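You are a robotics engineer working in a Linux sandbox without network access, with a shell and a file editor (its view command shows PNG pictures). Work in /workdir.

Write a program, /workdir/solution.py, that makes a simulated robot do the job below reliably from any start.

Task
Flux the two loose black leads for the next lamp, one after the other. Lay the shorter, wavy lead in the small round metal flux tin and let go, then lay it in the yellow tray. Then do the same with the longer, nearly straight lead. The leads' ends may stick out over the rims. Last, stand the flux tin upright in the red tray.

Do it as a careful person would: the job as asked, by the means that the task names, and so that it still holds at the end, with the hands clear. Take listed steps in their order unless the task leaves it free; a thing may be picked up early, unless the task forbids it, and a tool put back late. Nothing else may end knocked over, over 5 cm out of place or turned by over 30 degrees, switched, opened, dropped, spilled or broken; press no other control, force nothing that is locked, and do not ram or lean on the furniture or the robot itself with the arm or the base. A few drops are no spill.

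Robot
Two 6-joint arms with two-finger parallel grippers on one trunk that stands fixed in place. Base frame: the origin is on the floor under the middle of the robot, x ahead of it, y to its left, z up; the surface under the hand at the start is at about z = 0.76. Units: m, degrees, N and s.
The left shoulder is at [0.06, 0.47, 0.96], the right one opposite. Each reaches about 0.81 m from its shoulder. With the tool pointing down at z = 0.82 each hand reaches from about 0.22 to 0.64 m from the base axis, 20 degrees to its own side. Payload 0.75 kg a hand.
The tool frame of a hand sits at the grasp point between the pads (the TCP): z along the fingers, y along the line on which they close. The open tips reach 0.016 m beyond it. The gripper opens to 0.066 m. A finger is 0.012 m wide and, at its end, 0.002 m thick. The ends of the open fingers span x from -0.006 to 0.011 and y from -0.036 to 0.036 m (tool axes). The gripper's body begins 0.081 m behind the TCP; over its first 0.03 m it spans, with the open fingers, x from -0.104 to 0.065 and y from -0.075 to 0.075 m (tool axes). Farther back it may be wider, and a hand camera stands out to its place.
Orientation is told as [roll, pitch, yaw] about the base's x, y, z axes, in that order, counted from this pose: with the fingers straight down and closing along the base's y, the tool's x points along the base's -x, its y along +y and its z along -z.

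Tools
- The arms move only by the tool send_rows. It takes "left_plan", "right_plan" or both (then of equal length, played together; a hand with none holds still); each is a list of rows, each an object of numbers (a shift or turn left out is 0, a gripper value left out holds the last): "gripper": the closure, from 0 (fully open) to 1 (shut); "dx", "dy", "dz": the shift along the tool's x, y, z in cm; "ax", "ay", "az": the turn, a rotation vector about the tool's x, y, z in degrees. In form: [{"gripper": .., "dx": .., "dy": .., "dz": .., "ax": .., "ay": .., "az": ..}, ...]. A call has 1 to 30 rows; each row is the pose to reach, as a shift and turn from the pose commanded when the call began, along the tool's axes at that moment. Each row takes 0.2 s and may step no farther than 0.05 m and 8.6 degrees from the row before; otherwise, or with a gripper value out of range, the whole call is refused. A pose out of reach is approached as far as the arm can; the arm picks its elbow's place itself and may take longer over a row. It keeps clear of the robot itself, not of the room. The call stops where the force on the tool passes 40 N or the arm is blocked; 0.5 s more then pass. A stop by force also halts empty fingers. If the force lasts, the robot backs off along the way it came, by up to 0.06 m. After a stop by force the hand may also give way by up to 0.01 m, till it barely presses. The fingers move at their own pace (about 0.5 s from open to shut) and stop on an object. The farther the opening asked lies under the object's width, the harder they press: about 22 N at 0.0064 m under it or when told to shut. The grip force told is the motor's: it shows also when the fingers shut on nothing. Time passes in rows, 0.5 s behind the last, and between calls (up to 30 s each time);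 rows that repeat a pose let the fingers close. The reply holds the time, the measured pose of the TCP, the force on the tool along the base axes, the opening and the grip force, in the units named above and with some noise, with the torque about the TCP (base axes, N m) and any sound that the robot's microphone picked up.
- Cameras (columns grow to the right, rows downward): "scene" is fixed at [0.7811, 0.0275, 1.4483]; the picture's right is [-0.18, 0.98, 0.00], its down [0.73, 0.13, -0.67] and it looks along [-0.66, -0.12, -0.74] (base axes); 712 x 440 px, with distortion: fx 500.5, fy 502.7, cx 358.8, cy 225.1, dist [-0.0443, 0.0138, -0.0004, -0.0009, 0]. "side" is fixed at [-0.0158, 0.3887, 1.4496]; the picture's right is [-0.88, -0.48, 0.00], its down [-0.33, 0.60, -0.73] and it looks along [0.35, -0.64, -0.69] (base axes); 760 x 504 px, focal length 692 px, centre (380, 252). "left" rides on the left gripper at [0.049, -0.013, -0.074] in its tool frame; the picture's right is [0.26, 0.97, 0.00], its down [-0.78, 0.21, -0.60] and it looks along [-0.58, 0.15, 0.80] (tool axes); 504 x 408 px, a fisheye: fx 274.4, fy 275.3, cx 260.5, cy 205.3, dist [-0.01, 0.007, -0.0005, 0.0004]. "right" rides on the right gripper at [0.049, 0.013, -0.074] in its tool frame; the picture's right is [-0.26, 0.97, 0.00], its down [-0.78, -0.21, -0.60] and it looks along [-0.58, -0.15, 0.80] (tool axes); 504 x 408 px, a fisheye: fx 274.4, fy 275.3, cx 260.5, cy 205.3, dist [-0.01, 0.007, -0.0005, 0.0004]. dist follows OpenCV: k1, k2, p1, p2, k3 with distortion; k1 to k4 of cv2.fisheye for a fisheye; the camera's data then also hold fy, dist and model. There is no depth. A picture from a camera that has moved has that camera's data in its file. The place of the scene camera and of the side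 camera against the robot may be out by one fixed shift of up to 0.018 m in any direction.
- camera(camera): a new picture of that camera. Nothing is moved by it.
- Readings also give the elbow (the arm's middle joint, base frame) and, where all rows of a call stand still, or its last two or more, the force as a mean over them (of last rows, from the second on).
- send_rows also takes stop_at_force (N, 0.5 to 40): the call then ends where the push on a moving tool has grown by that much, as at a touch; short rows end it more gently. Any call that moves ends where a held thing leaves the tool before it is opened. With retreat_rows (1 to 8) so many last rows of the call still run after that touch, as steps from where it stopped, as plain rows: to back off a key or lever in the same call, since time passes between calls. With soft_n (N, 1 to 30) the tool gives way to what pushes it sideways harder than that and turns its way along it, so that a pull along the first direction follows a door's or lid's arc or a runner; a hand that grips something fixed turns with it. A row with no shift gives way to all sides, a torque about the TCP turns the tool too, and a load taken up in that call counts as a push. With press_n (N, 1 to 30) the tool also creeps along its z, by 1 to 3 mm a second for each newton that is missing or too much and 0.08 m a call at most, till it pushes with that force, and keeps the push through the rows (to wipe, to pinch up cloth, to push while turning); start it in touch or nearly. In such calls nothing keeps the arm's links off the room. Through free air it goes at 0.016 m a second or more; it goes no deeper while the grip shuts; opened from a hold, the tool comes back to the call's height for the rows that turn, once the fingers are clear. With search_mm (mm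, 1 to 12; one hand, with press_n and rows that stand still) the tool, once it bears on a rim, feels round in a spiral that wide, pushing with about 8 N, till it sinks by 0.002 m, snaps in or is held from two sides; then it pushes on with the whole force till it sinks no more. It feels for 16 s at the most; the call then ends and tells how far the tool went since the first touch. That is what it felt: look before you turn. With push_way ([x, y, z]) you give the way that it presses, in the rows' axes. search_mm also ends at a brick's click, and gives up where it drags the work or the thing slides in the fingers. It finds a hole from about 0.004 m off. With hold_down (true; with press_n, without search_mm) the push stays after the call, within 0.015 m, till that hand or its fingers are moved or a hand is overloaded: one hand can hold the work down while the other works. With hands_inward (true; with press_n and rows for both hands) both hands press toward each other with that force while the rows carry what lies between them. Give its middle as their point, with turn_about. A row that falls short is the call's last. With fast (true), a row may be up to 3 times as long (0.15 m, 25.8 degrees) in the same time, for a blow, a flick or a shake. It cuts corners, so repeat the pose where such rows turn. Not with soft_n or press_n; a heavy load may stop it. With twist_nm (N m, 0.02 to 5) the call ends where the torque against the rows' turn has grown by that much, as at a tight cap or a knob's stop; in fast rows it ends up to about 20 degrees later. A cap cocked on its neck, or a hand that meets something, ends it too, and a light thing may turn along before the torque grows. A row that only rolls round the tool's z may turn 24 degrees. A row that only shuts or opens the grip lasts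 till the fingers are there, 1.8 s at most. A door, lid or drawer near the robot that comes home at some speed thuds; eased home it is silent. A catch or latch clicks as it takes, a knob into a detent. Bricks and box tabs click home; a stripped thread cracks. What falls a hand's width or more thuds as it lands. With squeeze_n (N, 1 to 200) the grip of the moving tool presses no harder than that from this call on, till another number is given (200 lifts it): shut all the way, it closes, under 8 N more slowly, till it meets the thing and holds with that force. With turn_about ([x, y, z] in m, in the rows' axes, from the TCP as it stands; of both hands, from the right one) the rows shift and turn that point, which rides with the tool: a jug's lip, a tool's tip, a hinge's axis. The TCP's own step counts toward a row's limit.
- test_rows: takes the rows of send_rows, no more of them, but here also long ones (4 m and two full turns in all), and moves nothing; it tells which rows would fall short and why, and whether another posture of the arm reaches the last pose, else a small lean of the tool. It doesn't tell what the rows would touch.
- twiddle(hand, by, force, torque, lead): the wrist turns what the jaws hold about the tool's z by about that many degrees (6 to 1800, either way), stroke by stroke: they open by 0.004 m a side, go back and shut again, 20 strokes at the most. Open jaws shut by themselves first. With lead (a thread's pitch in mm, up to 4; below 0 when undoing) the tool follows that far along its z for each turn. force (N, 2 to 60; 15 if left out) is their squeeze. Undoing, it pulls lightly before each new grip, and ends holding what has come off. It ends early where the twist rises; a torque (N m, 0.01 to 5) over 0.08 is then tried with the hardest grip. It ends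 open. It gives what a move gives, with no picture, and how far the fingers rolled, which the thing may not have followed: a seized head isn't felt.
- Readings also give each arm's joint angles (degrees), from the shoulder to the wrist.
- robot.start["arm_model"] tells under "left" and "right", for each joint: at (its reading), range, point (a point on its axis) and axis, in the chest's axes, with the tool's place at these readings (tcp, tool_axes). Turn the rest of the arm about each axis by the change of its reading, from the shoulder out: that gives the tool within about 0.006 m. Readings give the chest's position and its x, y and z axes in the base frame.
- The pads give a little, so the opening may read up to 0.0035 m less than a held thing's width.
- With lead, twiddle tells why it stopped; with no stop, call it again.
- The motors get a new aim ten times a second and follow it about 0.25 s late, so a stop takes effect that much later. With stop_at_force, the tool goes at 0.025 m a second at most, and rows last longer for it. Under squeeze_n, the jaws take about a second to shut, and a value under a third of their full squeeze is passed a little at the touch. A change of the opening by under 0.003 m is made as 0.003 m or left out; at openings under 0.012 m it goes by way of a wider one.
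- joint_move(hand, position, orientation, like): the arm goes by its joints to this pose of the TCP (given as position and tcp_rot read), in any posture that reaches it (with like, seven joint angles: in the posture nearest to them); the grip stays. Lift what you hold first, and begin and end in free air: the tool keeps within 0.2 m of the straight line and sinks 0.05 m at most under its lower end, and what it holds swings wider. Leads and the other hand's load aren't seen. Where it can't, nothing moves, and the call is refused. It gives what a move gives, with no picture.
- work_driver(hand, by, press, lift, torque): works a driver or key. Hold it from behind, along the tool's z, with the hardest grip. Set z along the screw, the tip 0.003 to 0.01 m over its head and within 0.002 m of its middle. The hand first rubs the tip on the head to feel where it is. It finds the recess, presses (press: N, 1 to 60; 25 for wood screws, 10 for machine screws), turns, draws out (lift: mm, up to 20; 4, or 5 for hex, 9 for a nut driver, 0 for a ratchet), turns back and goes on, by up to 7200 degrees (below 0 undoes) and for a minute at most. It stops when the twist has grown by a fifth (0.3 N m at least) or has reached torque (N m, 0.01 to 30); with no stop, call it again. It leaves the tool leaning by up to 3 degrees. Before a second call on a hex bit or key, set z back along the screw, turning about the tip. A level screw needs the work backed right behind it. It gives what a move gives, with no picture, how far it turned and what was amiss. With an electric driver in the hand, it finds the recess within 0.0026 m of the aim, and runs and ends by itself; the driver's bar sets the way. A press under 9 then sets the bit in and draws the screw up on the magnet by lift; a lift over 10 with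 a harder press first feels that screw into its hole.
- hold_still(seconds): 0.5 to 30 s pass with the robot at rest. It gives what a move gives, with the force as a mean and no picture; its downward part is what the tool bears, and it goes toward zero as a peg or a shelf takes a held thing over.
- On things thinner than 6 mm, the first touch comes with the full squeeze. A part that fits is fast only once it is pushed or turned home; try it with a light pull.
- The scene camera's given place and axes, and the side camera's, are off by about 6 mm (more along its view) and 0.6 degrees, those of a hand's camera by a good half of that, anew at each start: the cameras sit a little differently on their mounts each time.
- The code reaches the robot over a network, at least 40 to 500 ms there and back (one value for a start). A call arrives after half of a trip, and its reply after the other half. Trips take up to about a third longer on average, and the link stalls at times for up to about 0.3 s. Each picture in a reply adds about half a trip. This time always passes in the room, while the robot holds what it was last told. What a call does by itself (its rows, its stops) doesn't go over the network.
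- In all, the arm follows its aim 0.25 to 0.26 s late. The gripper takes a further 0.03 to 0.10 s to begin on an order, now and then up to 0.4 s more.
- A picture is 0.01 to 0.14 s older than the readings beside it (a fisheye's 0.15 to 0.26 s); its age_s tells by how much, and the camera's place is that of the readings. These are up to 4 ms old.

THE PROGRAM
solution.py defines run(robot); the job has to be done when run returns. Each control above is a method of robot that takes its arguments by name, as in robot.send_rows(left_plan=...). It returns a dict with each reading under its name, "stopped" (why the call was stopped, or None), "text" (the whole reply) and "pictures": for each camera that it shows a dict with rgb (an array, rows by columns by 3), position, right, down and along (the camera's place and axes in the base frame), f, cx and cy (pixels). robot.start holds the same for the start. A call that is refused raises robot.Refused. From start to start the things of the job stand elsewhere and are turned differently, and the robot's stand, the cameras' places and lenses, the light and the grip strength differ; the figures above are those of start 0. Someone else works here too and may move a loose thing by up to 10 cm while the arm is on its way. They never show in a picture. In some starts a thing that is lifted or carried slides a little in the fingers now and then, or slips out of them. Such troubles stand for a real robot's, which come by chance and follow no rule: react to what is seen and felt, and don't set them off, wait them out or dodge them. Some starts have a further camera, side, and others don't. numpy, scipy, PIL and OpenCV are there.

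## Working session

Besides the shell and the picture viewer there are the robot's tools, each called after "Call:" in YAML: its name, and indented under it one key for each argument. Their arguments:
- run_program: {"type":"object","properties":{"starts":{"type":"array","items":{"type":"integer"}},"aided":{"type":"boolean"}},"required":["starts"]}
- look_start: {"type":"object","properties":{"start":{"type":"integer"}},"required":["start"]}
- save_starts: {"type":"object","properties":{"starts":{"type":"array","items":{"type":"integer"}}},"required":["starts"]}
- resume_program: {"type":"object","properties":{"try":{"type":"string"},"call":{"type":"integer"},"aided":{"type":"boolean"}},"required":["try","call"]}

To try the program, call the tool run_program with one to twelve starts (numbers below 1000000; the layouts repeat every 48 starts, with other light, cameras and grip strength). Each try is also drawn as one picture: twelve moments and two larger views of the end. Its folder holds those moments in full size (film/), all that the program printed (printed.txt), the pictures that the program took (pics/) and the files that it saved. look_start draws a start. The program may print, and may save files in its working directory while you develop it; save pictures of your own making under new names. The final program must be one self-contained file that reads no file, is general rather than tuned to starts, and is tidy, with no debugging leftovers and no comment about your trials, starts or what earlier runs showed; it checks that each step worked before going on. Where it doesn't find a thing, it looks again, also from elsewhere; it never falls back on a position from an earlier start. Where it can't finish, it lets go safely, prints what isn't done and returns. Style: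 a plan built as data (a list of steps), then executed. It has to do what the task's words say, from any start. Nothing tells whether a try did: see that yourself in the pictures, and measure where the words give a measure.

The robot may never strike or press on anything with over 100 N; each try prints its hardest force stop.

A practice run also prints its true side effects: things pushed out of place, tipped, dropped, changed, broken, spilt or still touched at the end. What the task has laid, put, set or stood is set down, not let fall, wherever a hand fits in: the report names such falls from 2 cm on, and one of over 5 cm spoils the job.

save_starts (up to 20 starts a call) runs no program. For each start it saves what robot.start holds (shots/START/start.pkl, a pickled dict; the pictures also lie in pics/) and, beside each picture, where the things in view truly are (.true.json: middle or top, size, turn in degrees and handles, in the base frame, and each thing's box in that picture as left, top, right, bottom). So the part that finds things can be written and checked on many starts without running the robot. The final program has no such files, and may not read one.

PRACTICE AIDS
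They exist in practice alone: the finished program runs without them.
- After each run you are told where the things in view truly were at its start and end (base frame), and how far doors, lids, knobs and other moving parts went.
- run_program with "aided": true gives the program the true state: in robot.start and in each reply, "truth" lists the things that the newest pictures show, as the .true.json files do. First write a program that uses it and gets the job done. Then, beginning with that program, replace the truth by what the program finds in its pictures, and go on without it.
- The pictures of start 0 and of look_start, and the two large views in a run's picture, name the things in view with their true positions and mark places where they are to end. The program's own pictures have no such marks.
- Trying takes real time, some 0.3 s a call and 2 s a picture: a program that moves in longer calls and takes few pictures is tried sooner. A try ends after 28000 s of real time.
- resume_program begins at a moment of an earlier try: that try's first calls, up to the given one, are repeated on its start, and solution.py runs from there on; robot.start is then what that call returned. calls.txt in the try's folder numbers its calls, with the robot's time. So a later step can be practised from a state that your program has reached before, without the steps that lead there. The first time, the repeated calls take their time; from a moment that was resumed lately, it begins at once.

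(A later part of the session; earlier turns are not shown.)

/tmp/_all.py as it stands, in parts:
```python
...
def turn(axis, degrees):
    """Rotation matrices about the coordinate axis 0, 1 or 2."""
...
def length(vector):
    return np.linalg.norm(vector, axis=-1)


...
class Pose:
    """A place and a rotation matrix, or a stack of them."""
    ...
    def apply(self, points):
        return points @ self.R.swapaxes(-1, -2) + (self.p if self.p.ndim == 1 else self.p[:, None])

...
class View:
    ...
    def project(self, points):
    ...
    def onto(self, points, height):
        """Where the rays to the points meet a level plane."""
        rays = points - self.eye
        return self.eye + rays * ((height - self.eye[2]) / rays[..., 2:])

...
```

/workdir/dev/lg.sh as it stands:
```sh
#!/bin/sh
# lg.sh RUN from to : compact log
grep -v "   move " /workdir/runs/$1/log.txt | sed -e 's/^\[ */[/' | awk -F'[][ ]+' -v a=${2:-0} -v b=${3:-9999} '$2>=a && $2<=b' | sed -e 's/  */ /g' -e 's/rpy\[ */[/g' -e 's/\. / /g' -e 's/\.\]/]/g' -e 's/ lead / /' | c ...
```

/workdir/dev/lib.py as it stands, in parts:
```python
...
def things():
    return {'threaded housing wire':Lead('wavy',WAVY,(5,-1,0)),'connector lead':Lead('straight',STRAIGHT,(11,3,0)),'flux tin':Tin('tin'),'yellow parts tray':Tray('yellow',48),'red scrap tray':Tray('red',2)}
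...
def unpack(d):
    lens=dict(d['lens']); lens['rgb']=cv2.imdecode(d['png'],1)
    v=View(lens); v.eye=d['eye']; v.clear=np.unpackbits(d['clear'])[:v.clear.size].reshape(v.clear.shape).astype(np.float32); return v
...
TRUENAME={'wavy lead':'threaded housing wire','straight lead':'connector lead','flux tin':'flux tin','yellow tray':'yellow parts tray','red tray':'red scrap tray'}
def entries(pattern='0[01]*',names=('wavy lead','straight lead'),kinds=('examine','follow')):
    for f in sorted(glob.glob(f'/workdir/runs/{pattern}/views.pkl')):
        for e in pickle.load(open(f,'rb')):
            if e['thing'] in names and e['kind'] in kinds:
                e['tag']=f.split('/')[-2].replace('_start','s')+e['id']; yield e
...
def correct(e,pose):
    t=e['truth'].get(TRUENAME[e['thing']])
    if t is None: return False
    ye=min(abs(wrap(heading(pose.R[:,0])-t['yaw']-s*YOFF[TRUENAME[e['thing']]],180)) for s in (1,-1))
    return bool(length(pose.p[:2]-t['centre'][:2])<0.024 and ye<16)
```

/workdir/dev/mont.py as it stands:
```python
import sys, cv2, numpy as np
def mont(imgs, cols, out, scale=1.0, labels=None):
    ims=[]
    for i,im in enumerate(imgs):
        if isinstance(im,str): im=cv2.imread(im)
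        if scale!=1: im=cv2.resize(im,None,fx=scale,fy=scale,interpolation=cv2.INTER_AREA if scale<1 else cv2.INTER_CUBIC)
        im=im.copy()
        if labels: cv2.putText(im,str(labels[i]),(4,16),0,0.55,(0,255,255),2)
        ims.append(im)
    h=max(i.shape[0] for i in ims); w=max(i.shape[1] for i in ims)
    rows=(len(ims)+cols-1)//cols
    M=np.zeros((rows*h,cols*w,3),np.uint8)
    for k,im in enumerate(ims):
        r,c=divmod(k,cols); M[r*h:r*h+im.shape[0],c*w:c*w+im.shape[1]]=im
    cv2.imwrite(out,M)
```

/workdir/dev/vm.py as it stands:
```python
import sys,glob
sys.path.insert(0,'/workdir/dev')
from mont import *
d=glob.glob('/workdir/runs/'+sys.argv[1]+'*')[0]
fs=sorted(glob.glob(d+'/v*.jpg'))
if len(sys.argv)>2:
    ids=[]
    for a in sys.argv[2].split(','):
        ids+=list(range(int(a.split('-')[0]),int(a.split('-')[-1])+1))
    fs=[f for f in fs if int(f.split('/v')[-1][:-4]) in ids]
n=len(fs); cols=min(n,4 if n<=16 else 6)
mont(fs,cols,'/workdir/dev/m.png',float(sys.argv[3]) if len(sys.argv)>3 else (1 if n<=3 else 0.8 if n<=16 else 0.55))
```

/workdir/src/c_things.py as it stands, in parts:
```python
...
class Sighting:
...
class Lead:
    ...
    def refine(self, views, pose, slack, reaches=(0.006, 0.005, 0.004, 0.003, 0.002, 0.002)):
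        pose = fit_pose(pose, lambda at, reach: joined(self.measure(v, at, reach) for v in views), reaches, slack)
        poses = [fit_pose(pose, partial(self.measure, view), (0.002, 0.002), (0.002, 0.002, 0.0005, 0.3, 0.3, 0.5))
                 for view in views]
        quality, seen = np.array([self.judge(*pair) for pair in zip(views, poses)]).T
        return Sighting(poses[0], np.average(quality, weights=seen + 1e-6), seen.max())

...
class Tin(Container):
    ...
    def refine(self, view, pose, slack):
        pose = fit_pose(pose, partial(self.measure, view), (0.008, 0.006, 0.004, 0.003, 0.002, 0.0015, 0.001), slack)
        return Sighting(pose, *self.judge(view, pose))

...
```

```bash
cd /workdir/dev && sh lg.sh 011_start6 95 330 175 | grep -v -E "sink|grip 0.01|grip 0.02"
```

```text
[100 149.0] v15 examine straight q0.92 s1.00 (360,-142,785.9) [107 -10 -116] d[-2 -9 1] 0.9s TRUE [ 360 -122 775] yaw -103.0 tilt 0 z [0.76, 0.789]
[100 149.0] result True
[100 149.0] STEP the straight into the yellow tray
[100 149.0] take right cost 22.5 (358,-146,800.4) [0 0 65] open 0.022 grounded False anchor [ 7 -4 1]
[102 155.0] v16 follow straight q0.76 s0.39 (361,-134,785.9) [107 -10 -117] d[ 1 8 -0] 0.0s TRUE [ 360 -122 775] yaw -103.0 tilt 0 z [0.76, 0.789]
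[110 164.1] grip 0.0 -> 0.0026 push 7.2 z 799.9
[111 165.5] REPLY stopped in row 2 (right hand): the held thing left the tool; the commanded pose is now the measured one {'stopped in row 2 (right hand)': 'the held thing lef
[111 165.5] FAILED the right arm was stopped: stopped in row 2 (right hand): the held thing left the tool; the commanded pose is now the measured one
[111 165.5] FAILED the straight isn't in the fingers
[117 172.1] v17 examine straight q0.92 s1.00 (359,-145,786.7) [68 -10 -115] d[ -2 -8 -12] 1.1s TRUE [ 359 -123 774] yaw -102.0 tilt 0 z [0.76, 0.788]
[117 172.1] take right cost 22.4 (360,-150,800.2) [0 0 65] open 0.022 grounded False anchor [ 7 -3 -4]
[119 179.5] v18 follow straight q0.76 s0.39 (359,-135,786.7) [68 -10 -115] d[ 0 10 -0] 0.0s TRUE [ 359 -123 774] yaw -102.0 tilt 0 z [0.76, 0.788]
[127 188.6] grip 0.0 -> 0.0 push 3.1 z 798.9
[127 188.6] FAILED the straight isn't in the fingers
[133 194.9] v19 examine straight q0.91 s1.00 (359,-143,787.3) [76 -12 -113] d[ 0 -7 2] 1.2s TRUE [ 359 -123 774] yaw -100.0 tilt 0 z [0.76, 0.788]
[133 194.9] take right cost 22.8 (359,-147,801.5) [0 0 67] open 0.022 grounded False anchor [ 7 -4 -3]
[135 202.4] v20 follow straight q0.76 s0.45 (360,-135,787.3) [76 -12 -114] d[ 1 8 -0] 0.0s TRUE [ 359 -123 774] yaw -100.0 tilt 0 z [0.76, 0.788]
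[143 211.5] grip 0.0 -> 0.0 push 2.9 z 800.2
[143 211.5] FAILED the straight isn't in the fingers
[149 217.8] v21 examine straight q0.91 s1.00 (360,-143,786.6) [98 -12 -113] d[ 0 -9 1] 1.1s TRUE [ 359 -123 774] yaw -100.0 tilt 0 z [0.76, 0.788]
[149 217.8] take right cost 22.7 (359,-147,801.3) [0 0 68] open 0.022 grounded False anchor [ 7 -4 -0]
[151 225.4] v22 follow straight q0.66 s0.55 (361,-135,786.6) [98 -12 -114] d[ 1 8 -0] 0.0s TRUE [ 359 -123 774] yaw -100.0 tilt 0 z [0.76, 0.788]
[160 235.3] grip 0.0 -> 0.0 push 5.3 z 798.5
[160 235.3] FAILED the straight isn't in the fingers
[166 241.6] v23 examine straight q0.94 s1.00 (346,-137,785.0) [119 -8 -132] d[-14 -0 1] 1.1s TRUE [ 345 -114 775] yaw -121.0 tilt 0 z [0.761, 0.788]
[166 241.6] take right cost 22.4 (343,-139,799.1) [0 0 49] open 0.022 grounded False anchor [ 8 -3 3]
[168 249.0] v24 follow straight q0.76 s0.39 (348,-127,785.0) [119 -8 -134] d[ 1 10 -0] 0.0s TRUE [ 345 -114 775] yaw -121.0 tilt 0 z [0.761, 0.788]
[176 257.9] grip 0.0 -> 0.0029 push 5.9 z 797.6
[179 262.7] v25 follow yellow tray q0.93 s0.46 (428,35,788.0) [0 0 100] d[0 0 0] 0.1s TRUE [427 42 774] yaw 98.0 tilt 0 z [0.76, 0.788]
[181 268.4] v26 follow yellow tray q0.87 s0.55 (412,39,788.0) [0 0 101] d[0 0 0] 0.1s TRUE [427 42 774] yaw 98.0 tilt 0 z [0.76, 0.788]
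[183 270.5] v27 follow yellow tray q0.86 s0.57 (429,25,788.0) [0 0 98] d[ 0 -0 0] 0.1s TRUE [427 42 774] yaw 98.0 tilt 0 z [0.76, 0.788]
[185 272.6] v28 follow yellow tray q0.86 s0.55 (412,38,788.0) [0 0 101] d[0 0 0] 0.1s TRUE [427 42 774] yaw 98.0 tilt 0 z [0.76, 0.788]
[185 272.6] FAILED the yellow tray isn't where it was
[185 272.6] lay cost 24.0 (322,-12,780.8) [-0 -8 -39] open 0.022 thing (327,-16,767.4) [119 -0 140] width 0.0029
[197 288.3] v29 examine straight q0.64 s1.00 (332,-29,763.0) [-0 -0 -39] d[ 5 -11 -5] 1.1s TRUE [325 -14 764] yaw 152.0 tilt 0 z [0.76, 0.768]
[204 302.5] v30 examine straight q0.69 s1.00 (334,-5,763.1) [180 -0 -39] d[13 22 0] 1.1s TRUE [325 -14 764] yaw 152.0 tilt 0 z [0.76, 0.768]
[208 309.9] v31 examine straight q0.35 s1.00 (477,198,763.0) [-180 0 18] d[-31 26 0] 1.1s TRUE [325 -14 764] yaw 152.0 tilt 0 z [0.76, 0.768]
[214 320.6] v32 examine straight q0.66 s1.00 (334,-5,763.1) [180 -0 -39] d[3 1 0] 1.1s TRUE [325 -14 764] yaw 152.0 tilt 0 z [0.76, 0.768]
[220 329.6] v33 examine straight q0.67 s1.00 (334,-4,763.1) [180 -0 -40] d[15 10 0] 1.1s TRUE [325 -14 764] yaw 152.0 tilt 0 z [0.76, 0.768]
[231 351.8] v34 examine straight q0.85 s0.48 (453,165,763.0) [-0 -0 -163] d[-13 50 0] 1.1s TRUE [325 -14 764] yaw 152.0 tilt 0 z [0.76, 0.768]
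[236 364.9] v35 examine straight q0.20 s1.00 (464,194,763.0) [-0 -0 -164] d[11 28 -0] 1.1s TRUE [325 -14 764] yaw 152.0 tilt 0 z [0.76, 0.768]
[243 380.9] v36 examine straight q0.66 s0.27 (586,-138,763.0) [0 -0 -80] d[-26 46 0] 1.1s TRUE [325 -14 764] yaw 152.0 tilt 0 z [0.76, 0.768]
[250 395.7] v37 examine straight q0.81 s1.00 (331,-7,762.5) [-0 3 -41] d[ -0 -41 -1] 1.0s TRUE [325 -14 764] yaw 152.0 tilt 0 z [0.76, 0.768]
[254 400.1] v38 examine straight q0.66 s1.00 (334,-4,763.1) [180 -0 -39] d[3 2 1] 1.1s TRUE [325 -14 764] yaw 152.0 tilt 0 z [0.76, 0.768]
[260 412.2] v39 examine straight q0.58 s0.97 (213,151,763.0) [180 -0 -91] d[ 2 41 0] 1.1s TRUE [325 -14 764] yaw 152.0 tilt 0 z [0.76, 0.768]
[260 412.2] FAILED the straight is nowhere to be seen
[267 426.3] v40 examine straight q0.68 s1.00 (333,-5,763.0) [180 -0 -39] d[12 22 0] 1.1s TRUE [325 -14 764] yaw 152.0 tilt 0 z [0.76, 0.768]
[272 442.0] v41 examine straight q0.72 s0.85 (205,-306,763.0) [180 -0 93] d[ -1 -33 0] 1.1s TRUE [325 -14 764] yaw 152.0 tilt 0 z [0.76, 0.768]
[278 453.2] v42 examine straight q0.30 s0.79 (463,-12,768.0) [-179 16 109] d[ 24 -48 5] 1.0s TRUE [325 -14 764] yaw 152.0 tilt 0 z [0.76, 0.768]
[284 465.8] v43 examine straight q0.59 s0.79 (212,-328,763.0) [-180 0 -84] d[ -2 -47 -0] 1.0s TRUE [325 -14 764] yaw 152.0 tilt 0 z [0.76, 0.768]
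[290 475.6] v44 examine straight q0.77 s1.00 (331,-27,763.0) [180 0 -38] d[35 39 0] 1.0s TRUE [325 -14 764] yaw 152.0 tilt 0 z [0.76, 0.768]
[294 479.8] v45 examine straight q0.72 s1.00 (341,-31,763.0) [-0 -0 141] d[10 -4 -0] 1.0s TRUE [325 -14 764] yaw 152.0 tilt 0 z [0.76, 0.768]
[300 498.0] v46 examine straight q0.73 s1.00 (323,-8,763.0) [-0 -0 -41] d[-18 22 0] 1.0s TRUE [325 -14 764] yaw 152.0 tilt 0 z [0.76, 0.768]
[300 498.0] take left cost 17.0 (334,-13,777.4) [-0 -10 -42] open 0.022 grounded True anchor [10 4 -3]
[302 502.5] v47 follow straight q0.66 s0.73 (322,-11,763.1) [-0 -1 -40] d[-1 -3 0] 0.0s TRUE [325 -14 764] yaw 152.0 tilt 0 z [0.76, 0.768]
[313 514.5] grip 0.0 -> 0.0029 push 0.2 z 775.2
[316 518.7] v48 follow yellow tray q0.84 s0.64 (428,48,788.0) [0 0 101] d[0 0 0] 0.1s TRUE [427 42 774] yaw 98.0 tilt 0 z [0.76, 0.788]
[318 521.2] v49 follow yellow tray q0.94 s0.56 (431,47,788.0) [0 0 101] d[0 0 0] 0.1s TRUE [427 42 774] yaw 98.0 tilt 0 z [0.76, 0.788]
[318 521.2] lay cost 14.6 (421,60,794.2) [-0 1 -51] open 0.022 thing (409,69,782.3) [0 11 -50] width 0.0029
```

```bash
cd /workdir/dev && python vm.py 011_start6 15,17,18,25,26,27,29,30 0.95; sh lg.sh 011_start5 125 175 175 | grep -v sink; sh lg.sh 011_start25 40 70 175 | grep -v sink
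```

```text
[126 219.2] grip 0.022 -> 0.022 push 4.2 z 804.1
[131 224.6] v19 examine straight q0.97 s1.00 (406,86,793.2) [-99 2 90] d[-1 1 2] 1.3s TRUE [410 91 788] yaw 103.0 tilt 0 z [0.78, 0.795]
[131 224.6] result True
[131 224.6] STEP the flux tin into the red tray
[134 235.7] v20 examine red tray q0.95 s0.81 (485,-83,788.0) [0 0 67] d[0 0 0] 0.1s TRUE [486 -79 774] yaw -107.0 tilt 0 z [0.76, 0.788]
[134 235.7] take right cost 20.5 (301,-95,789.0) [8 0 23] open 0.022 grounded False anchor [ 11 -26 -11]
[136 240.1] v21 follow flux tin q0.97 s0.65 (294,-56,783.0) [0 0 -0] d[ 9 12 0] 0.1s TRUE [293 -52 771] yaw -108.0 tilt 0 z [0.76, 0.783]
[145 251.5] grip 0.0 -> 0.0022 push 6.3 z 788.7
[148 258.1] v22 follow red tray q0.97 s0.44 (488,-80,788.0) [0 0 69] d[3 3 0] 0.1s TRUE [486 -79 774] yaw -107.0 tilt 0 z [0.76, 0.788]
[148 258.1] lay cost 20.2 (468,-104,791.9) [8 -0 -48] open 0.022 thing (488,-80,786.0) [0 -0 -70] width 0.0018
[160 273.4] grip 0.022 -> 0.022 push -2.0 z 793.0
[163 276.9] v23 examine flux tin q0.95 s1.00 (481,-72,783.0) [-0 -0 0] d[ 0 -0 -0] 0.1s TRUE [486 -72 775] yaw -176.0 tilt 0 z [0.764, 0.787]
[163 276.9] result True
[163 276.9] STEP the wavy into the yellow tray
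[167 283.4] v24 examine wavy q0.97 s1.00 (409,79,759.9) [13 10 -42] d[ 5 5 -3] 1.1s TRUE [412 88 769] yaw -35.0 tilt 0 z [0.763, 0.775]
[167 283.4] result True
[167 283.4] STEP the straight into the yellow tray
[172 295.1] v25 examine straight q0.75 s1.00 (413,90,789.2) [117 2 83] d[ 7 5 -4] 1.1s TRUE [410 91 788] yaw 103.0 tilt 0 z [0.78, 0.795]
[172 295.1] result True
[42 95.9] v07 examine wavy q0.69 s1.00 (284,-176,787.4) [36 17 -50] d[ -1 -17 1] 1.0s TRUE [ 296 -168 787] yaw -47.0 tilt 0 z [0.76, 0.813]
[42 95.9] FAILED the wavy isn't where it was
[46 102.7] v08 examine wavy q0.67 s1.00 (285,-177,787.3) [37 18 -51] d[ -0 -17 0] 0.9s TRUE [ 296 -168 787] yaw -47.0 tilt 0 z [0.76, 0.813]
[53 122.5] v09 examine wavy q0.95 s1.00 (289,-157,774.4) [-24 19 -54] d[-30 -9 11] 1.0s TRUE [ 296 -168 787] yaw -47.0 tilt 0 z [0.76, 0.813]
[53 122.5] take right cost 24.4 (266,-148,799.1) [0 10 130] open 0.022 grounded False anchor [-15 -13 -2]
[55 128.5] v10 follow wavy q0.79 s0.97 (292,-168,774.6) [-24 19 -51] d[ 3 -12 0] 0.0s TRUE [ 296 -168 787] yaw -47.0 tilt 0 z [0.76, 0.813]
[63 141.2] grip 0.0 -> 0.0 push 4.8 z 797.8
[63 141.2] FAILED the wavy isn't in the fingers
[64 143.1] grip 0.014 -> 0.0139 push 3.8 z 797.2
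[69 150.0] v11 examine wavy q0.85 s1.00 (280,-172,786.3) [131 21 -38] d[-12 -3 13] 0.9s TRUE [ 280 -187 783] yaw -46.0 tilt 0 z [0.76, 0.807]
[69 150.0] take right cost 29.6 (264,-147,799.1) [0 10 142] open 0.022 grounded False anchor [-19 -15 -0]
```

View /workdir/dev/m.png

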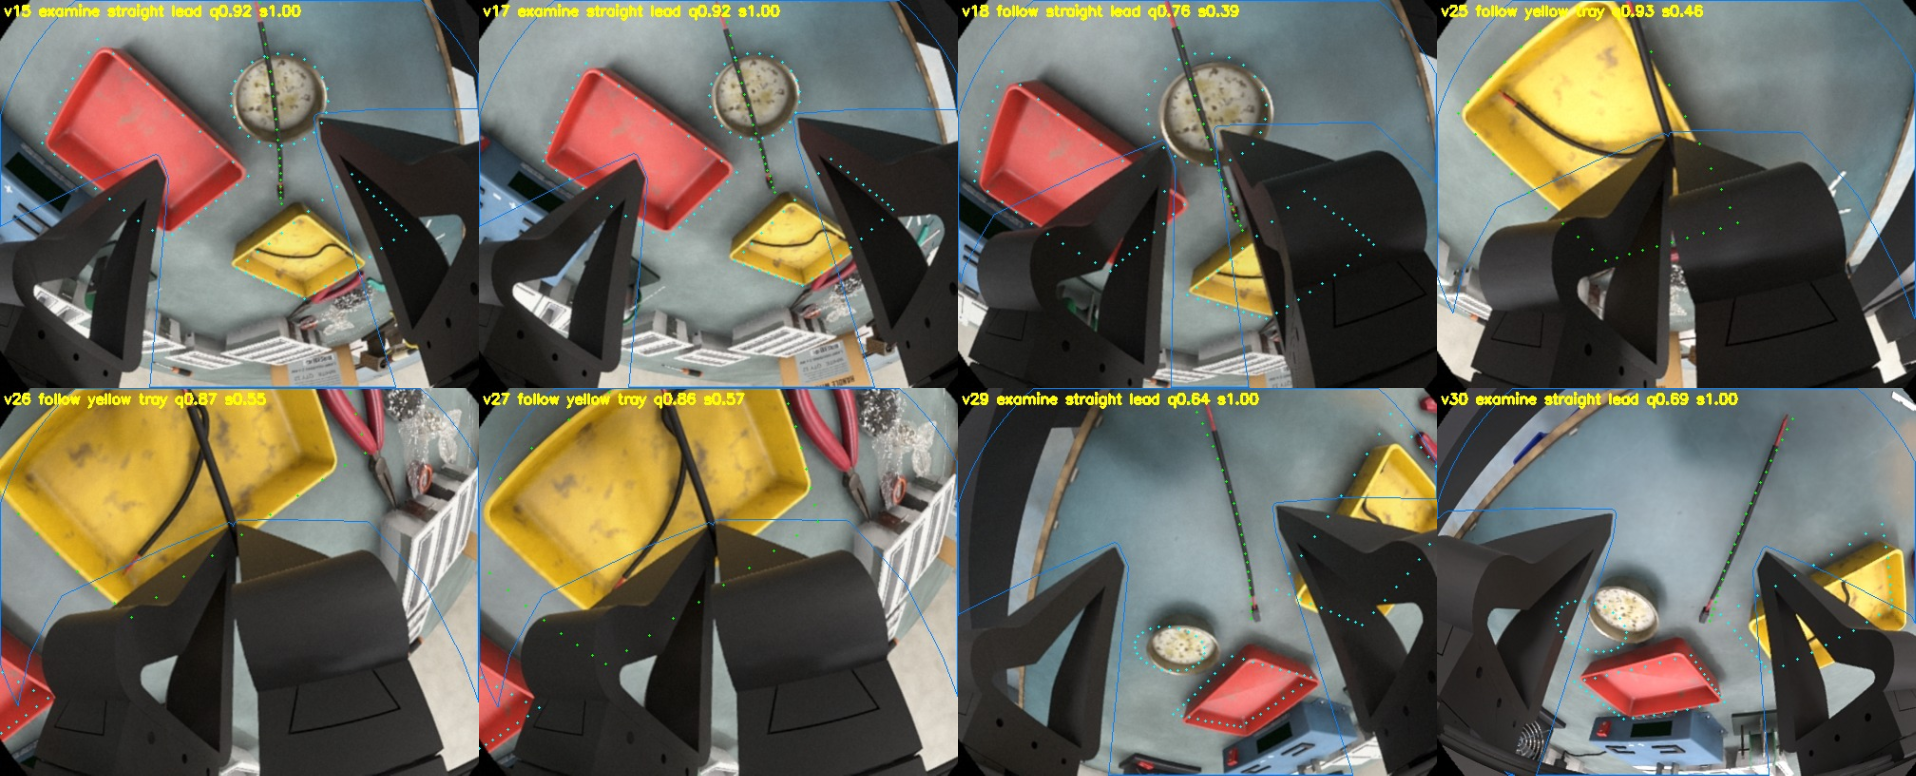

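```bash
cd /workdir/dev && cat > t14.py <<'EOF'
from lib import *
last=None
for e in entries('0[01]*',names=(sys.argv[1],),kinds=('examine',)):
    t=e['truth'].get(TRUENAME[e['thing']])
    if not t or not correct(e,Pose(*e['after'])) or t['foot_top_z'][1]<0.7665 or t['foot_top_z']==last: continue
    last=t['foot_top_z']; pose=Pose(*e['after']); th=things()[TRUENAME[e['thing']]]; z=pose.apply(th.body)[:,2]
    rpy=Rotation.from_matrix(pose.R).as_euler('xyz',degrees=True)
    print(f"{e['tag']:10s} size{t['size']} z{t['foot_top_z']} tilt{t['tilt']} | est {(z-th.radii).min():.3f} {(z+th.radii).max():.3f} mid {z[45]:.3f} r{rpy[0]:.0f} p{rpy[1]:.0f}")
EOF
python t14.py 'straight lead' | sed 's/0\././g'
```

```text
007s0v14   size[.177, .048, .007] z[.768, .789] tilt0 | est .774 .789 mid .787 r81 p-2
007s0v18   size[.177, .048, .007] z[.764, .806] tilt0 | est .761 .803 mid .777 r-38 p12
010s0v18   size[.177, .048, .007] z[.766, .789] tilt0 | est .772 .790 mid .787 r104 p-4
010s0v22   size[.177, .048, .007] z[.782, .795] tilt0 | est .781 .797 mid .795 r111 p1
010s1v13   size[.177, .048, .007] z[.766, .789] tilt0 | est .773 .789 mid .787 r117 p-3
010s1v16   size[.177, .048, .007] z[.78, .795] tilt0 | est .778 .798 mid .795 r131 p4
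010s10v43  size[.177, .048, .007] z[.763, .802] tilt0 | est .767 .801 mid .776 r-101 p-9
010s10v46  size[.177, .048, .007] z[.766, .789] tilt0 | est .772 .788 mid .786 r109 p-3
010s10v49  size[.177, .048, .007] z[.778, .795] tilt0 | est .782 .796 mid .794 r101 p-0
010s2v14   size[.177, .048, .007] z[.767, .789] tilt0 | est .775 .788 mid .786 r122 p0
010s2v18   size[.177, .048, .007] z[.78, .796] tilt0 | est .781 .795 mid .793 r99 p-1
010s29v13  size[.177, .048, .007] z[.76, .795] tilt0 | est .762 .803 mid .779 r-137 p11
010s29v16  size[.177, .048, .007] z[.766, .789] tilt0 | est .774 .788 mid .786 r108 p-1
010s29v20  size[.177, .048, .007] z[.764, .795] tilt0 | est .757 .794 mid .784 r113 p10
010s3v12   size[.177, .048, .007] z[.762, .789] tilt0 | est .753 .768 mid .766 r118 p1
010s3v19   size[.177, .048, .007] z[.763, .787] tilt0 | est .750 .768 mid .766 r112 p2
010s3v23   size[.177, .048, .007] z[.76, .787] tilt0 | est .750 .769 mid .766 r103 p-4
011s21v17  size[.177, .048, .007] z[.766, .789] tilt0 | est .771 .788 mid .786 r86 p2
011s21v20  size[.177, .048, .007] z[.76, .788] tilt0 | est .773 .790 mid .787 r102 p-3
011s21v24  size[.177, .048, .007] z[.778, .803] tilt0 | est .788 .801 mid .791 r-12 p-2
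011s25v20  size[.177, .048, .007] z[.767, .789] tilt0 | est .776 .788 mid .786 r66 p-1
011s25v24  size[.177, .048, .007] z[.776, .8] tilt0 | est .788 .813 mid .792 r-81 p-6
011s3v13   size[.177, .048, .007] z[.765, .789] tilt0 | est .783 .811 mid .788 r-89 p-8
011s3v16   size[.177, .048, .007] z[.767, .806] tilt0 | est .752 .804 mid .775 r-9 p-14
011s32v15  size[.177, .048, .007] z[.76, .789] tilt0 | est .768 .789 mid .786 r83 p4
011s32v18  size[.177, .048, .007] z[.765, .789] tilt0 | est .783 .798 mid .786 r-26 p-2
011s32v21  size[.177, .048, .007] z[.762, .789] tilt0 | est .772 .790 mid .787 r96 p-3
011s32v25  size[.177, .048, .007] z[.784, .799] tilt0 | est .784 .808 mid .799 r162 p-7
011s4v14   size[.177, .048, .007] z[.761, .788] tilt0 | est .769 .795 mid .789 r109 p-7
011s4v18   size[.177, .048, .007] z[.764, .8] tilt0 | est .772 .804 mid .785 r-5 p-8
011s5v14   size[.177, .048, .007] z[.765, .789] tilt0 | est .769 .795 mid .788 r62 p-7
011s5v19   size[.177, .048, .007] z[.78, .795] tilt0 | est .787 .802 mid .790 r-99 p2
011s6v15   size[.177, .048, .007] z[.76, .789] tilt0 | est .765 .801 mid .790 r107 p-10
011s6v17   size[.177, .048, .007] z[.76, .788] tilt0 | est .765 .803 mid .790 r68 p-10
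011s6v23   size[.177, .048, .007] z[.761, .788] tilt0 | est .768 .797 mid .789 r119 p-8
011s6v29   size[.177, .048, .007] z[.76, .768] tilt0 | est .760 .768 mid .762 r-0 p-0
011s6v50   size[.177, .048, .007] z[.764, .796] tilt0 | est .754 .795 mid .781 r57 p12
```

```bash
cd /workdir/dev && sh lg.sh 011_start32 80 165 175 | grep -v -E "sink|grip 0.01|grip 0.02"; sh lg.sh 011_start21 88 146 175 | grep -v -E "sink|grip 0.01|grip 0.02"; python vm.py 011_start32 14,15,16,17,18,19,20,21 0.95
```

```text
[83 142.9] v12 examine straight q1.00 s1.00 (293,-266,763.6) [-180 2 -166] d[ -8 -22 1] 0.1s TRUE [ 296 -260 762] yaw -155.0 tilt 0 z [0.759, 0.765]
[83 142.9] take right cost 20.8 (287,-264,777.0) [0 0 15] open 0.022 grounded True anchor [9 4 3]
[85 149.8] v13 follow straight q0.88 s1.00 (291,-265,764.0) [-180 3 -166] d[-2 2 0] 0.0s TRUE [ 296 -260 762] yaw -155.0 tilt 0 z [0.759, 0.765]
[95 161.0] grip 0.0 -> 0.003 push 0.9 z 776.5
[98 165.4] v14 follow flux tin q0.89 s0.77 (327,-176,783.0) [0 0 -0] d[ 0 -5 -0] 0.1s TRUE [ 328 -166 771] yaw -57.0 tilt 0 z [0.76, 0.783]
[98 165.4] lay cost 20.7 (332,-175,797.3) [0 2 1] open 0.022 thing (336,-179,783.8) [-180 0 -180] width 0.0026
[112 181.2] v15 examine straight q0.99 s1.00 (347,-185,782.0) [83 4 -3] d[ 8 -7 -3] 0.9s TRUE [ 343 -177 774] yaw -170.0 tilt 0 z [0.76, 0.789]
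[112 181.2] take right cost 21.4 (360,-184,800.0) [0 0 -3] open 0.022 grounded False anchor [ 9 2 -1]
[114 189.9] v16 follow straight q0.88 s0.88 (344,-184,782.0) [83 4 -3] d[-2 1 -0] 0.0s TRUE [ 343 -177 774] yaw -170.0 tilt 0 z [0.76, 0.789]
[122 198.9] grip 0.0 -> 0.003 push 7.2 z 799.4
[125 203.5] v17 follow flux tin q0.98 s0.79 (328,-174,783.1) [0 -0 -0] d[ 0 0 -0] 0.1s TRUE [ 328 -167 771] yaw -58.0 tilt 0 z [0.76, 0.783]
[125 203.5] lay cost 21.2 (330,-172,801.7) [-0 -4 40] open 0.022 thing (322,-180,782.8) [83 0 40] width 0.003
[137 217.1] v18 examine straight q0.87 s1.00 (320,-187,788.2) [-26 -2 -141] d[-2 -6 5] 1.3s TRUE [ 321 -176 777] yaw -128.0 tilt 0 z [0.765, 0.789]
[137 217.1] take right cost 20.8 (318,-193,800.0) [0 0 38] open 0.022 grounded False anchor [ 9 5 -4]
[139 227.3] v19 follow straight q0.64 s0.79 (319,-186,788.2) [-26 -2 -140] d[-2 1 0] 0.0s TRUE [ 321 -176 777] yaw -128.0 tilt 0 z [0.765, 0.789]
[147 236.4] grip 0.0 -> 0.003 push 5.0 z 799.4
[150 239.9] v20 follow flux tin q0.94 s0.71 (325,-170,783.0) [0 -0 -0] d[-0 0 0] 0.1s TRUE [ 326 -163 771] yaw -60.0 tilt 0 z [0.76, 0.783]
[150 239.9] lay cost 20.7 (328,-169,798.8) [0 -2 39] open 0.022 thing (331,-163,787.2) [-26 0 -140] width 0.003
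[163 254.6] v21 examine straight q0.88 s1.00 (337,-174,783.1) [96 -3 -142] d[ 6 -10 -5] 1.1s TRUE [ 336 -163 775] yaw -129.0 tilt 0 z [0.762, 0.789]
[163 254.6] result True
[163 254.6] STEP the straight into the yellow tray
[163 254.6] take right cost 27.7 (334,-177,796.5) [0 0 38] open 0.022 grounded False anchor [ 8 -4 -0]
[165 260.3] v22 follow straight q0.80 s1.00 (334,-172,783.3) [96 -3 -142] d[-2 1 0] 0.0s TRUE [ 336 -163 775] yaw -129.0 tilt 0 z [0.762, 0.789]
[90 143.1] v13 examine straight q0.88 s1.00 (299,-276,761.8) [-0 5 -64] d[-1 7 -1] 0.1s TRUE [ 303 -281 762] yaw 133.0 tilt 0 z [0.759, 0.765]
[90 143.1] take right cost 23.0 (298,-264,777.0) [0 0 117] open 0.022 grounded True anchor [-7 4 -2]
[93 156.6] v14 follow straight q0.87 s0.91 (302,-279,761.8) [-0 5 -64] d[ 3 -3 -0] 0.0s TRUE [ 303 -281 762] yaw 133.0 tilt 0 z [0.759, 0.765]
[102 166.4] grip 0.0 -> 0.0027 push -0.2 z 776.5
[105 171.6] v15 follow flux tin q0.97 s0.52 (339,-123,783.0) [-0 0 0] d[ 0 -0 0] 0.1s TRUE [ 349 -123 771] yaw 39.0 tilt 0 z [0.76, 0.783]
[107 173.9] v16 follow flux tin q0.96 s0.69 (340,-123,782.9) [0 0 -0] d[-0 -0 -0] 0.1s TRUE [ 349 -123 771] yaw 39.0 tilt 0 z [0.76, 0.783]
[107 173.9] lay cost 20.7 (330,-104,800.0) [0 5 121] open 0.022 thing (333,-116,785.9) [-0 0 -60] width 0.0027
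[119 187.5] v17 examine straight q0.99 s1.00 (328,-107,782.0) [86 2 118] d[-4 10 -4] 1.1s TRUE [ 337 -118 777] yaw 135.0 tilt 0 z [0.766, 0.789]
[119 187.5] take right cost 21.0 (321,-96,800.1) [0 0 118] open 0.022 grounded False anchor [ 9 2 -1]
[121 197.8] v18 follow straight q0.88 s0.82 (329,-113,782.0) [86 2 118] d[ 1 -7 -0] 0.0s TRUE [ 337 -118 777] yaw 135.0 tilt 0 z [0.766, 0.789]
[130 207.5] grip 0.0 -> 0.0027 push 9.5 z 799.9
[133 210.7] v19 follow flux tin q0.99 s0.75 (344,-122,782.9) [-0 0 -0] d[ 0 -0 -0] 0.1s TRUE [ 352 -124 771] yaw 46.0 tilt 0 z [0.76, 0.783]
[133 210.7] lay cost 20.9 (343,-118,801.3) [-0 -2 110] open 0.022 thing (349,-130,782.8) [86 -0 110] width 0.0027
[145 224.5] v20 examine straight q0.96 s1.00 (343,-125,783.2) [102 -3 111] d[-4 6 -1] 1.1s TRUE [ 352 -135 774] yaw 128.0 tilt 0 z [0.76, 0.788]
[145 224.5] result True
[145 224.5] STEP the straight into the yellow tray
[145 224.5] take right cost 28.7 (338,-113,796.6) [0 0 111] open 0.022 grounded False anchor [ 8 -4 0]
```

View /workdir/dev/m.png

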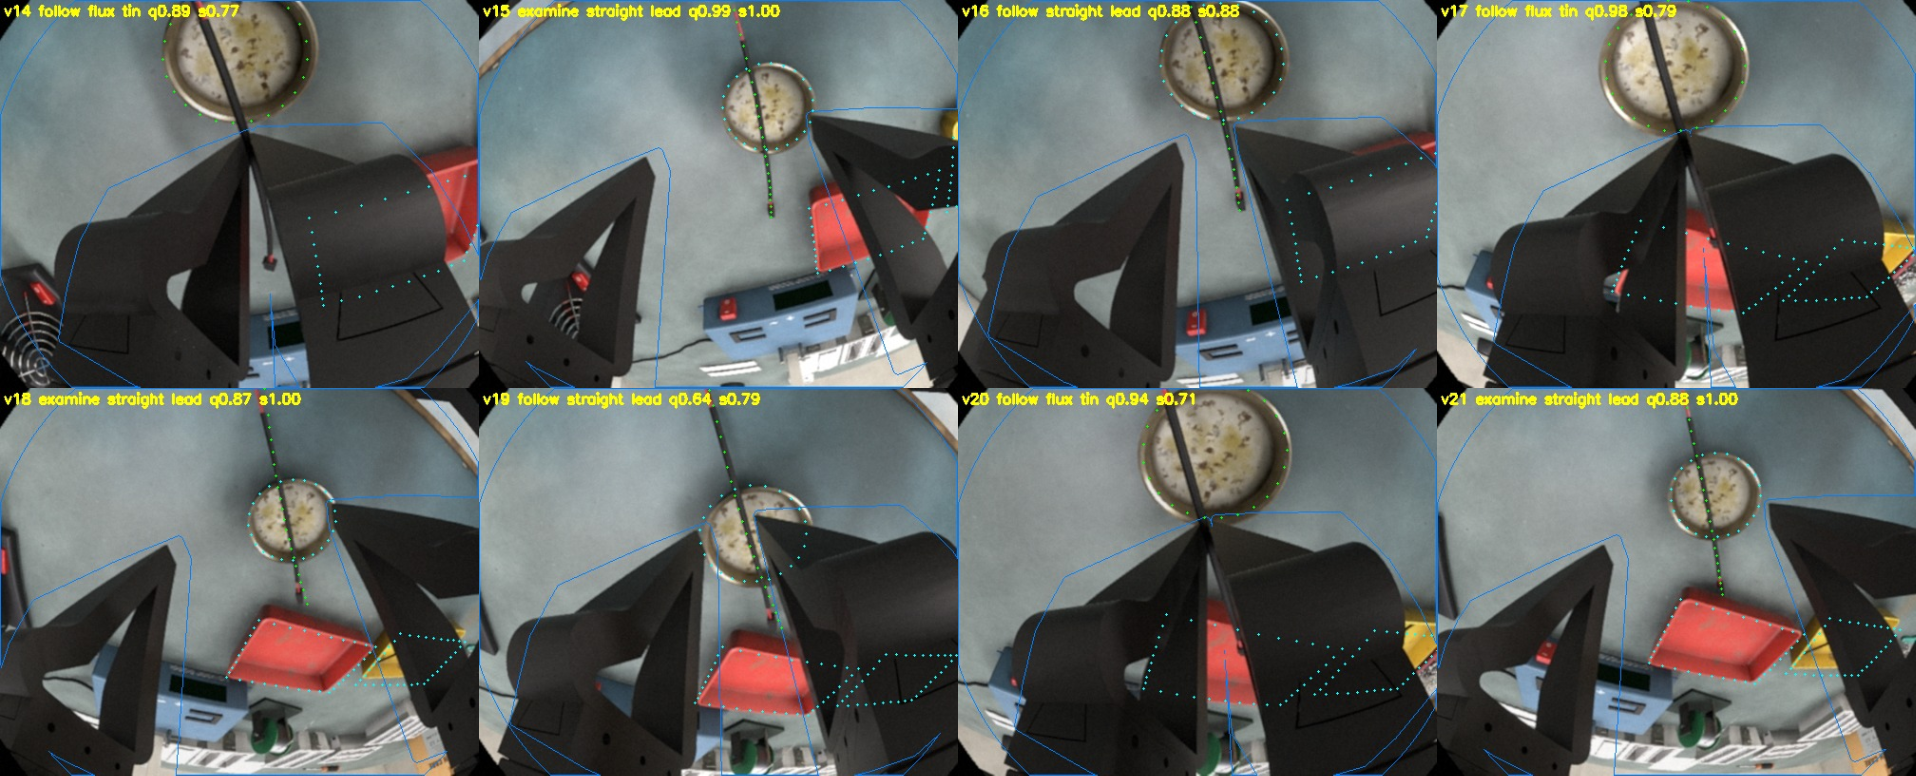

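```bash
cd /workdir/dev && cat > t15.py <<'EOF'
from lib import *
import collections
T=things(); out=collections.defaultdict(list)
for e in entries('01[01]*',names=('flux tin',)):
    t=e['truth'].get('flux tin'); pose=Pose(*e['after'])
    if not t or t['tilt']>2 or length(pose.p[:2]-t['centre'][:2])>0.025 or t['foot_top_z'][0]>0.766: continue
    v=unpack(e['views'][0]); th=T['flux tin']
    best=max((th.refine(v,Pose(v.onto(pose.p,pose.p[2]+dz),np.eye(3)),(0.02,0.02,0.02,0.3,0.3,0.01)) for dz in (-0.008,0,0.008)),key=Sighting.worth)
    out[e['tag'].split('v')[0]].append(f"{e['kind'][0]}{(v.eye[2]-0.783)*1000:.0f}:{(best.pose.p[2]-t['foot_top_z'][1])*1000:+.0f}")
for k,v in out.items(): print(k,*v)
EOF
python t15.py; python - <<'EOF'
import sys; sys.path.insert(0,'/workdir/dev')
from lib import *
T=things(); ims=[]
for e in entries('011_start6',names=('yellow tray',)):
    if e['id'] in('v25','v26','v27'):
        v=unpack(e['views'][0]); im=cv2.resize(np.ascontiguousarray(v.lens['rgb'][:,:,::-1]),None,fx=1.3,fy=1.3); th=T['yellow parts tray']
        for pose,col in ((Pose(*e['after']),(0,160,0)),(Pose(np.array([.427,.042,.788]),turn(2,98)),(255,0,0))):
            pts=np.c_[np.array([[1,1],[1,-1],[-1,-1],[-1,1],[1,1]])*th.HALF,np.zeros(5)]; pts=np.vstack([np.linspace(a,b,20) for a,b in zip(pts,pts[1:])])
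            cv2.polylines(im,[(v.project(pose.apply(pts))*1.3).astype(np.int32)],True,col,2)
        print(v.eye); ims.append(im[:380])
cv2.imwrite('/workdir/dev/m.png',np.hstack(ims))
EOF
```

```text
010s0 e155:+1 f112:-1 f105:-1 f115:-0 e164:+1
010s1 e158:+1 f98:-1 f119:-2 f114:+1 e171:+4
010s10 e161:+1 f108:-3 f96:-1 f118:-6 e161:+6
010s2 e155:+3 f104:+3 f103:+1 f114:+2 e160:+2
010s29 e153:+3 f114:+5 f103:+1 f111:+2 e165:+4
010s3 e159:-0 f105:+0 e157:-1 e158:+0
011s10 e153:+2
011s21 e156:+1 f93:-0 f109:-6 f110:-4 f109:-2 f110:+1 e161:+6
011s25 e151:+2 f102:+2 f101:-1 f110:+1 e163:-1
011s3 e159:-1 f105:+0 f111:-1 f114:-2 e163:+1
011s32 e166:+11 f109:+7 f116:+8 f117:+9 f115:+8 f126:+6 e212:+10 e170:+14 e168:+12 e169:+6 e167:+11 f125:+6 e173:+14 e156:+10 e157:+9
011s4 e159:+1 f110:+2 f108:+0 f119:+1 e167:+1
011s5 e159:-1 f105:+3 f105:+0 f120:+4 e164:-3
011s6 e157:-1 f106:-2 f111:-0 f115:+0 e168:-1
[ 0.3709 -0.031   0.8872]
[0.4031 0.0162 0.8809]
[0.3877 0.0205 0.8822]
```

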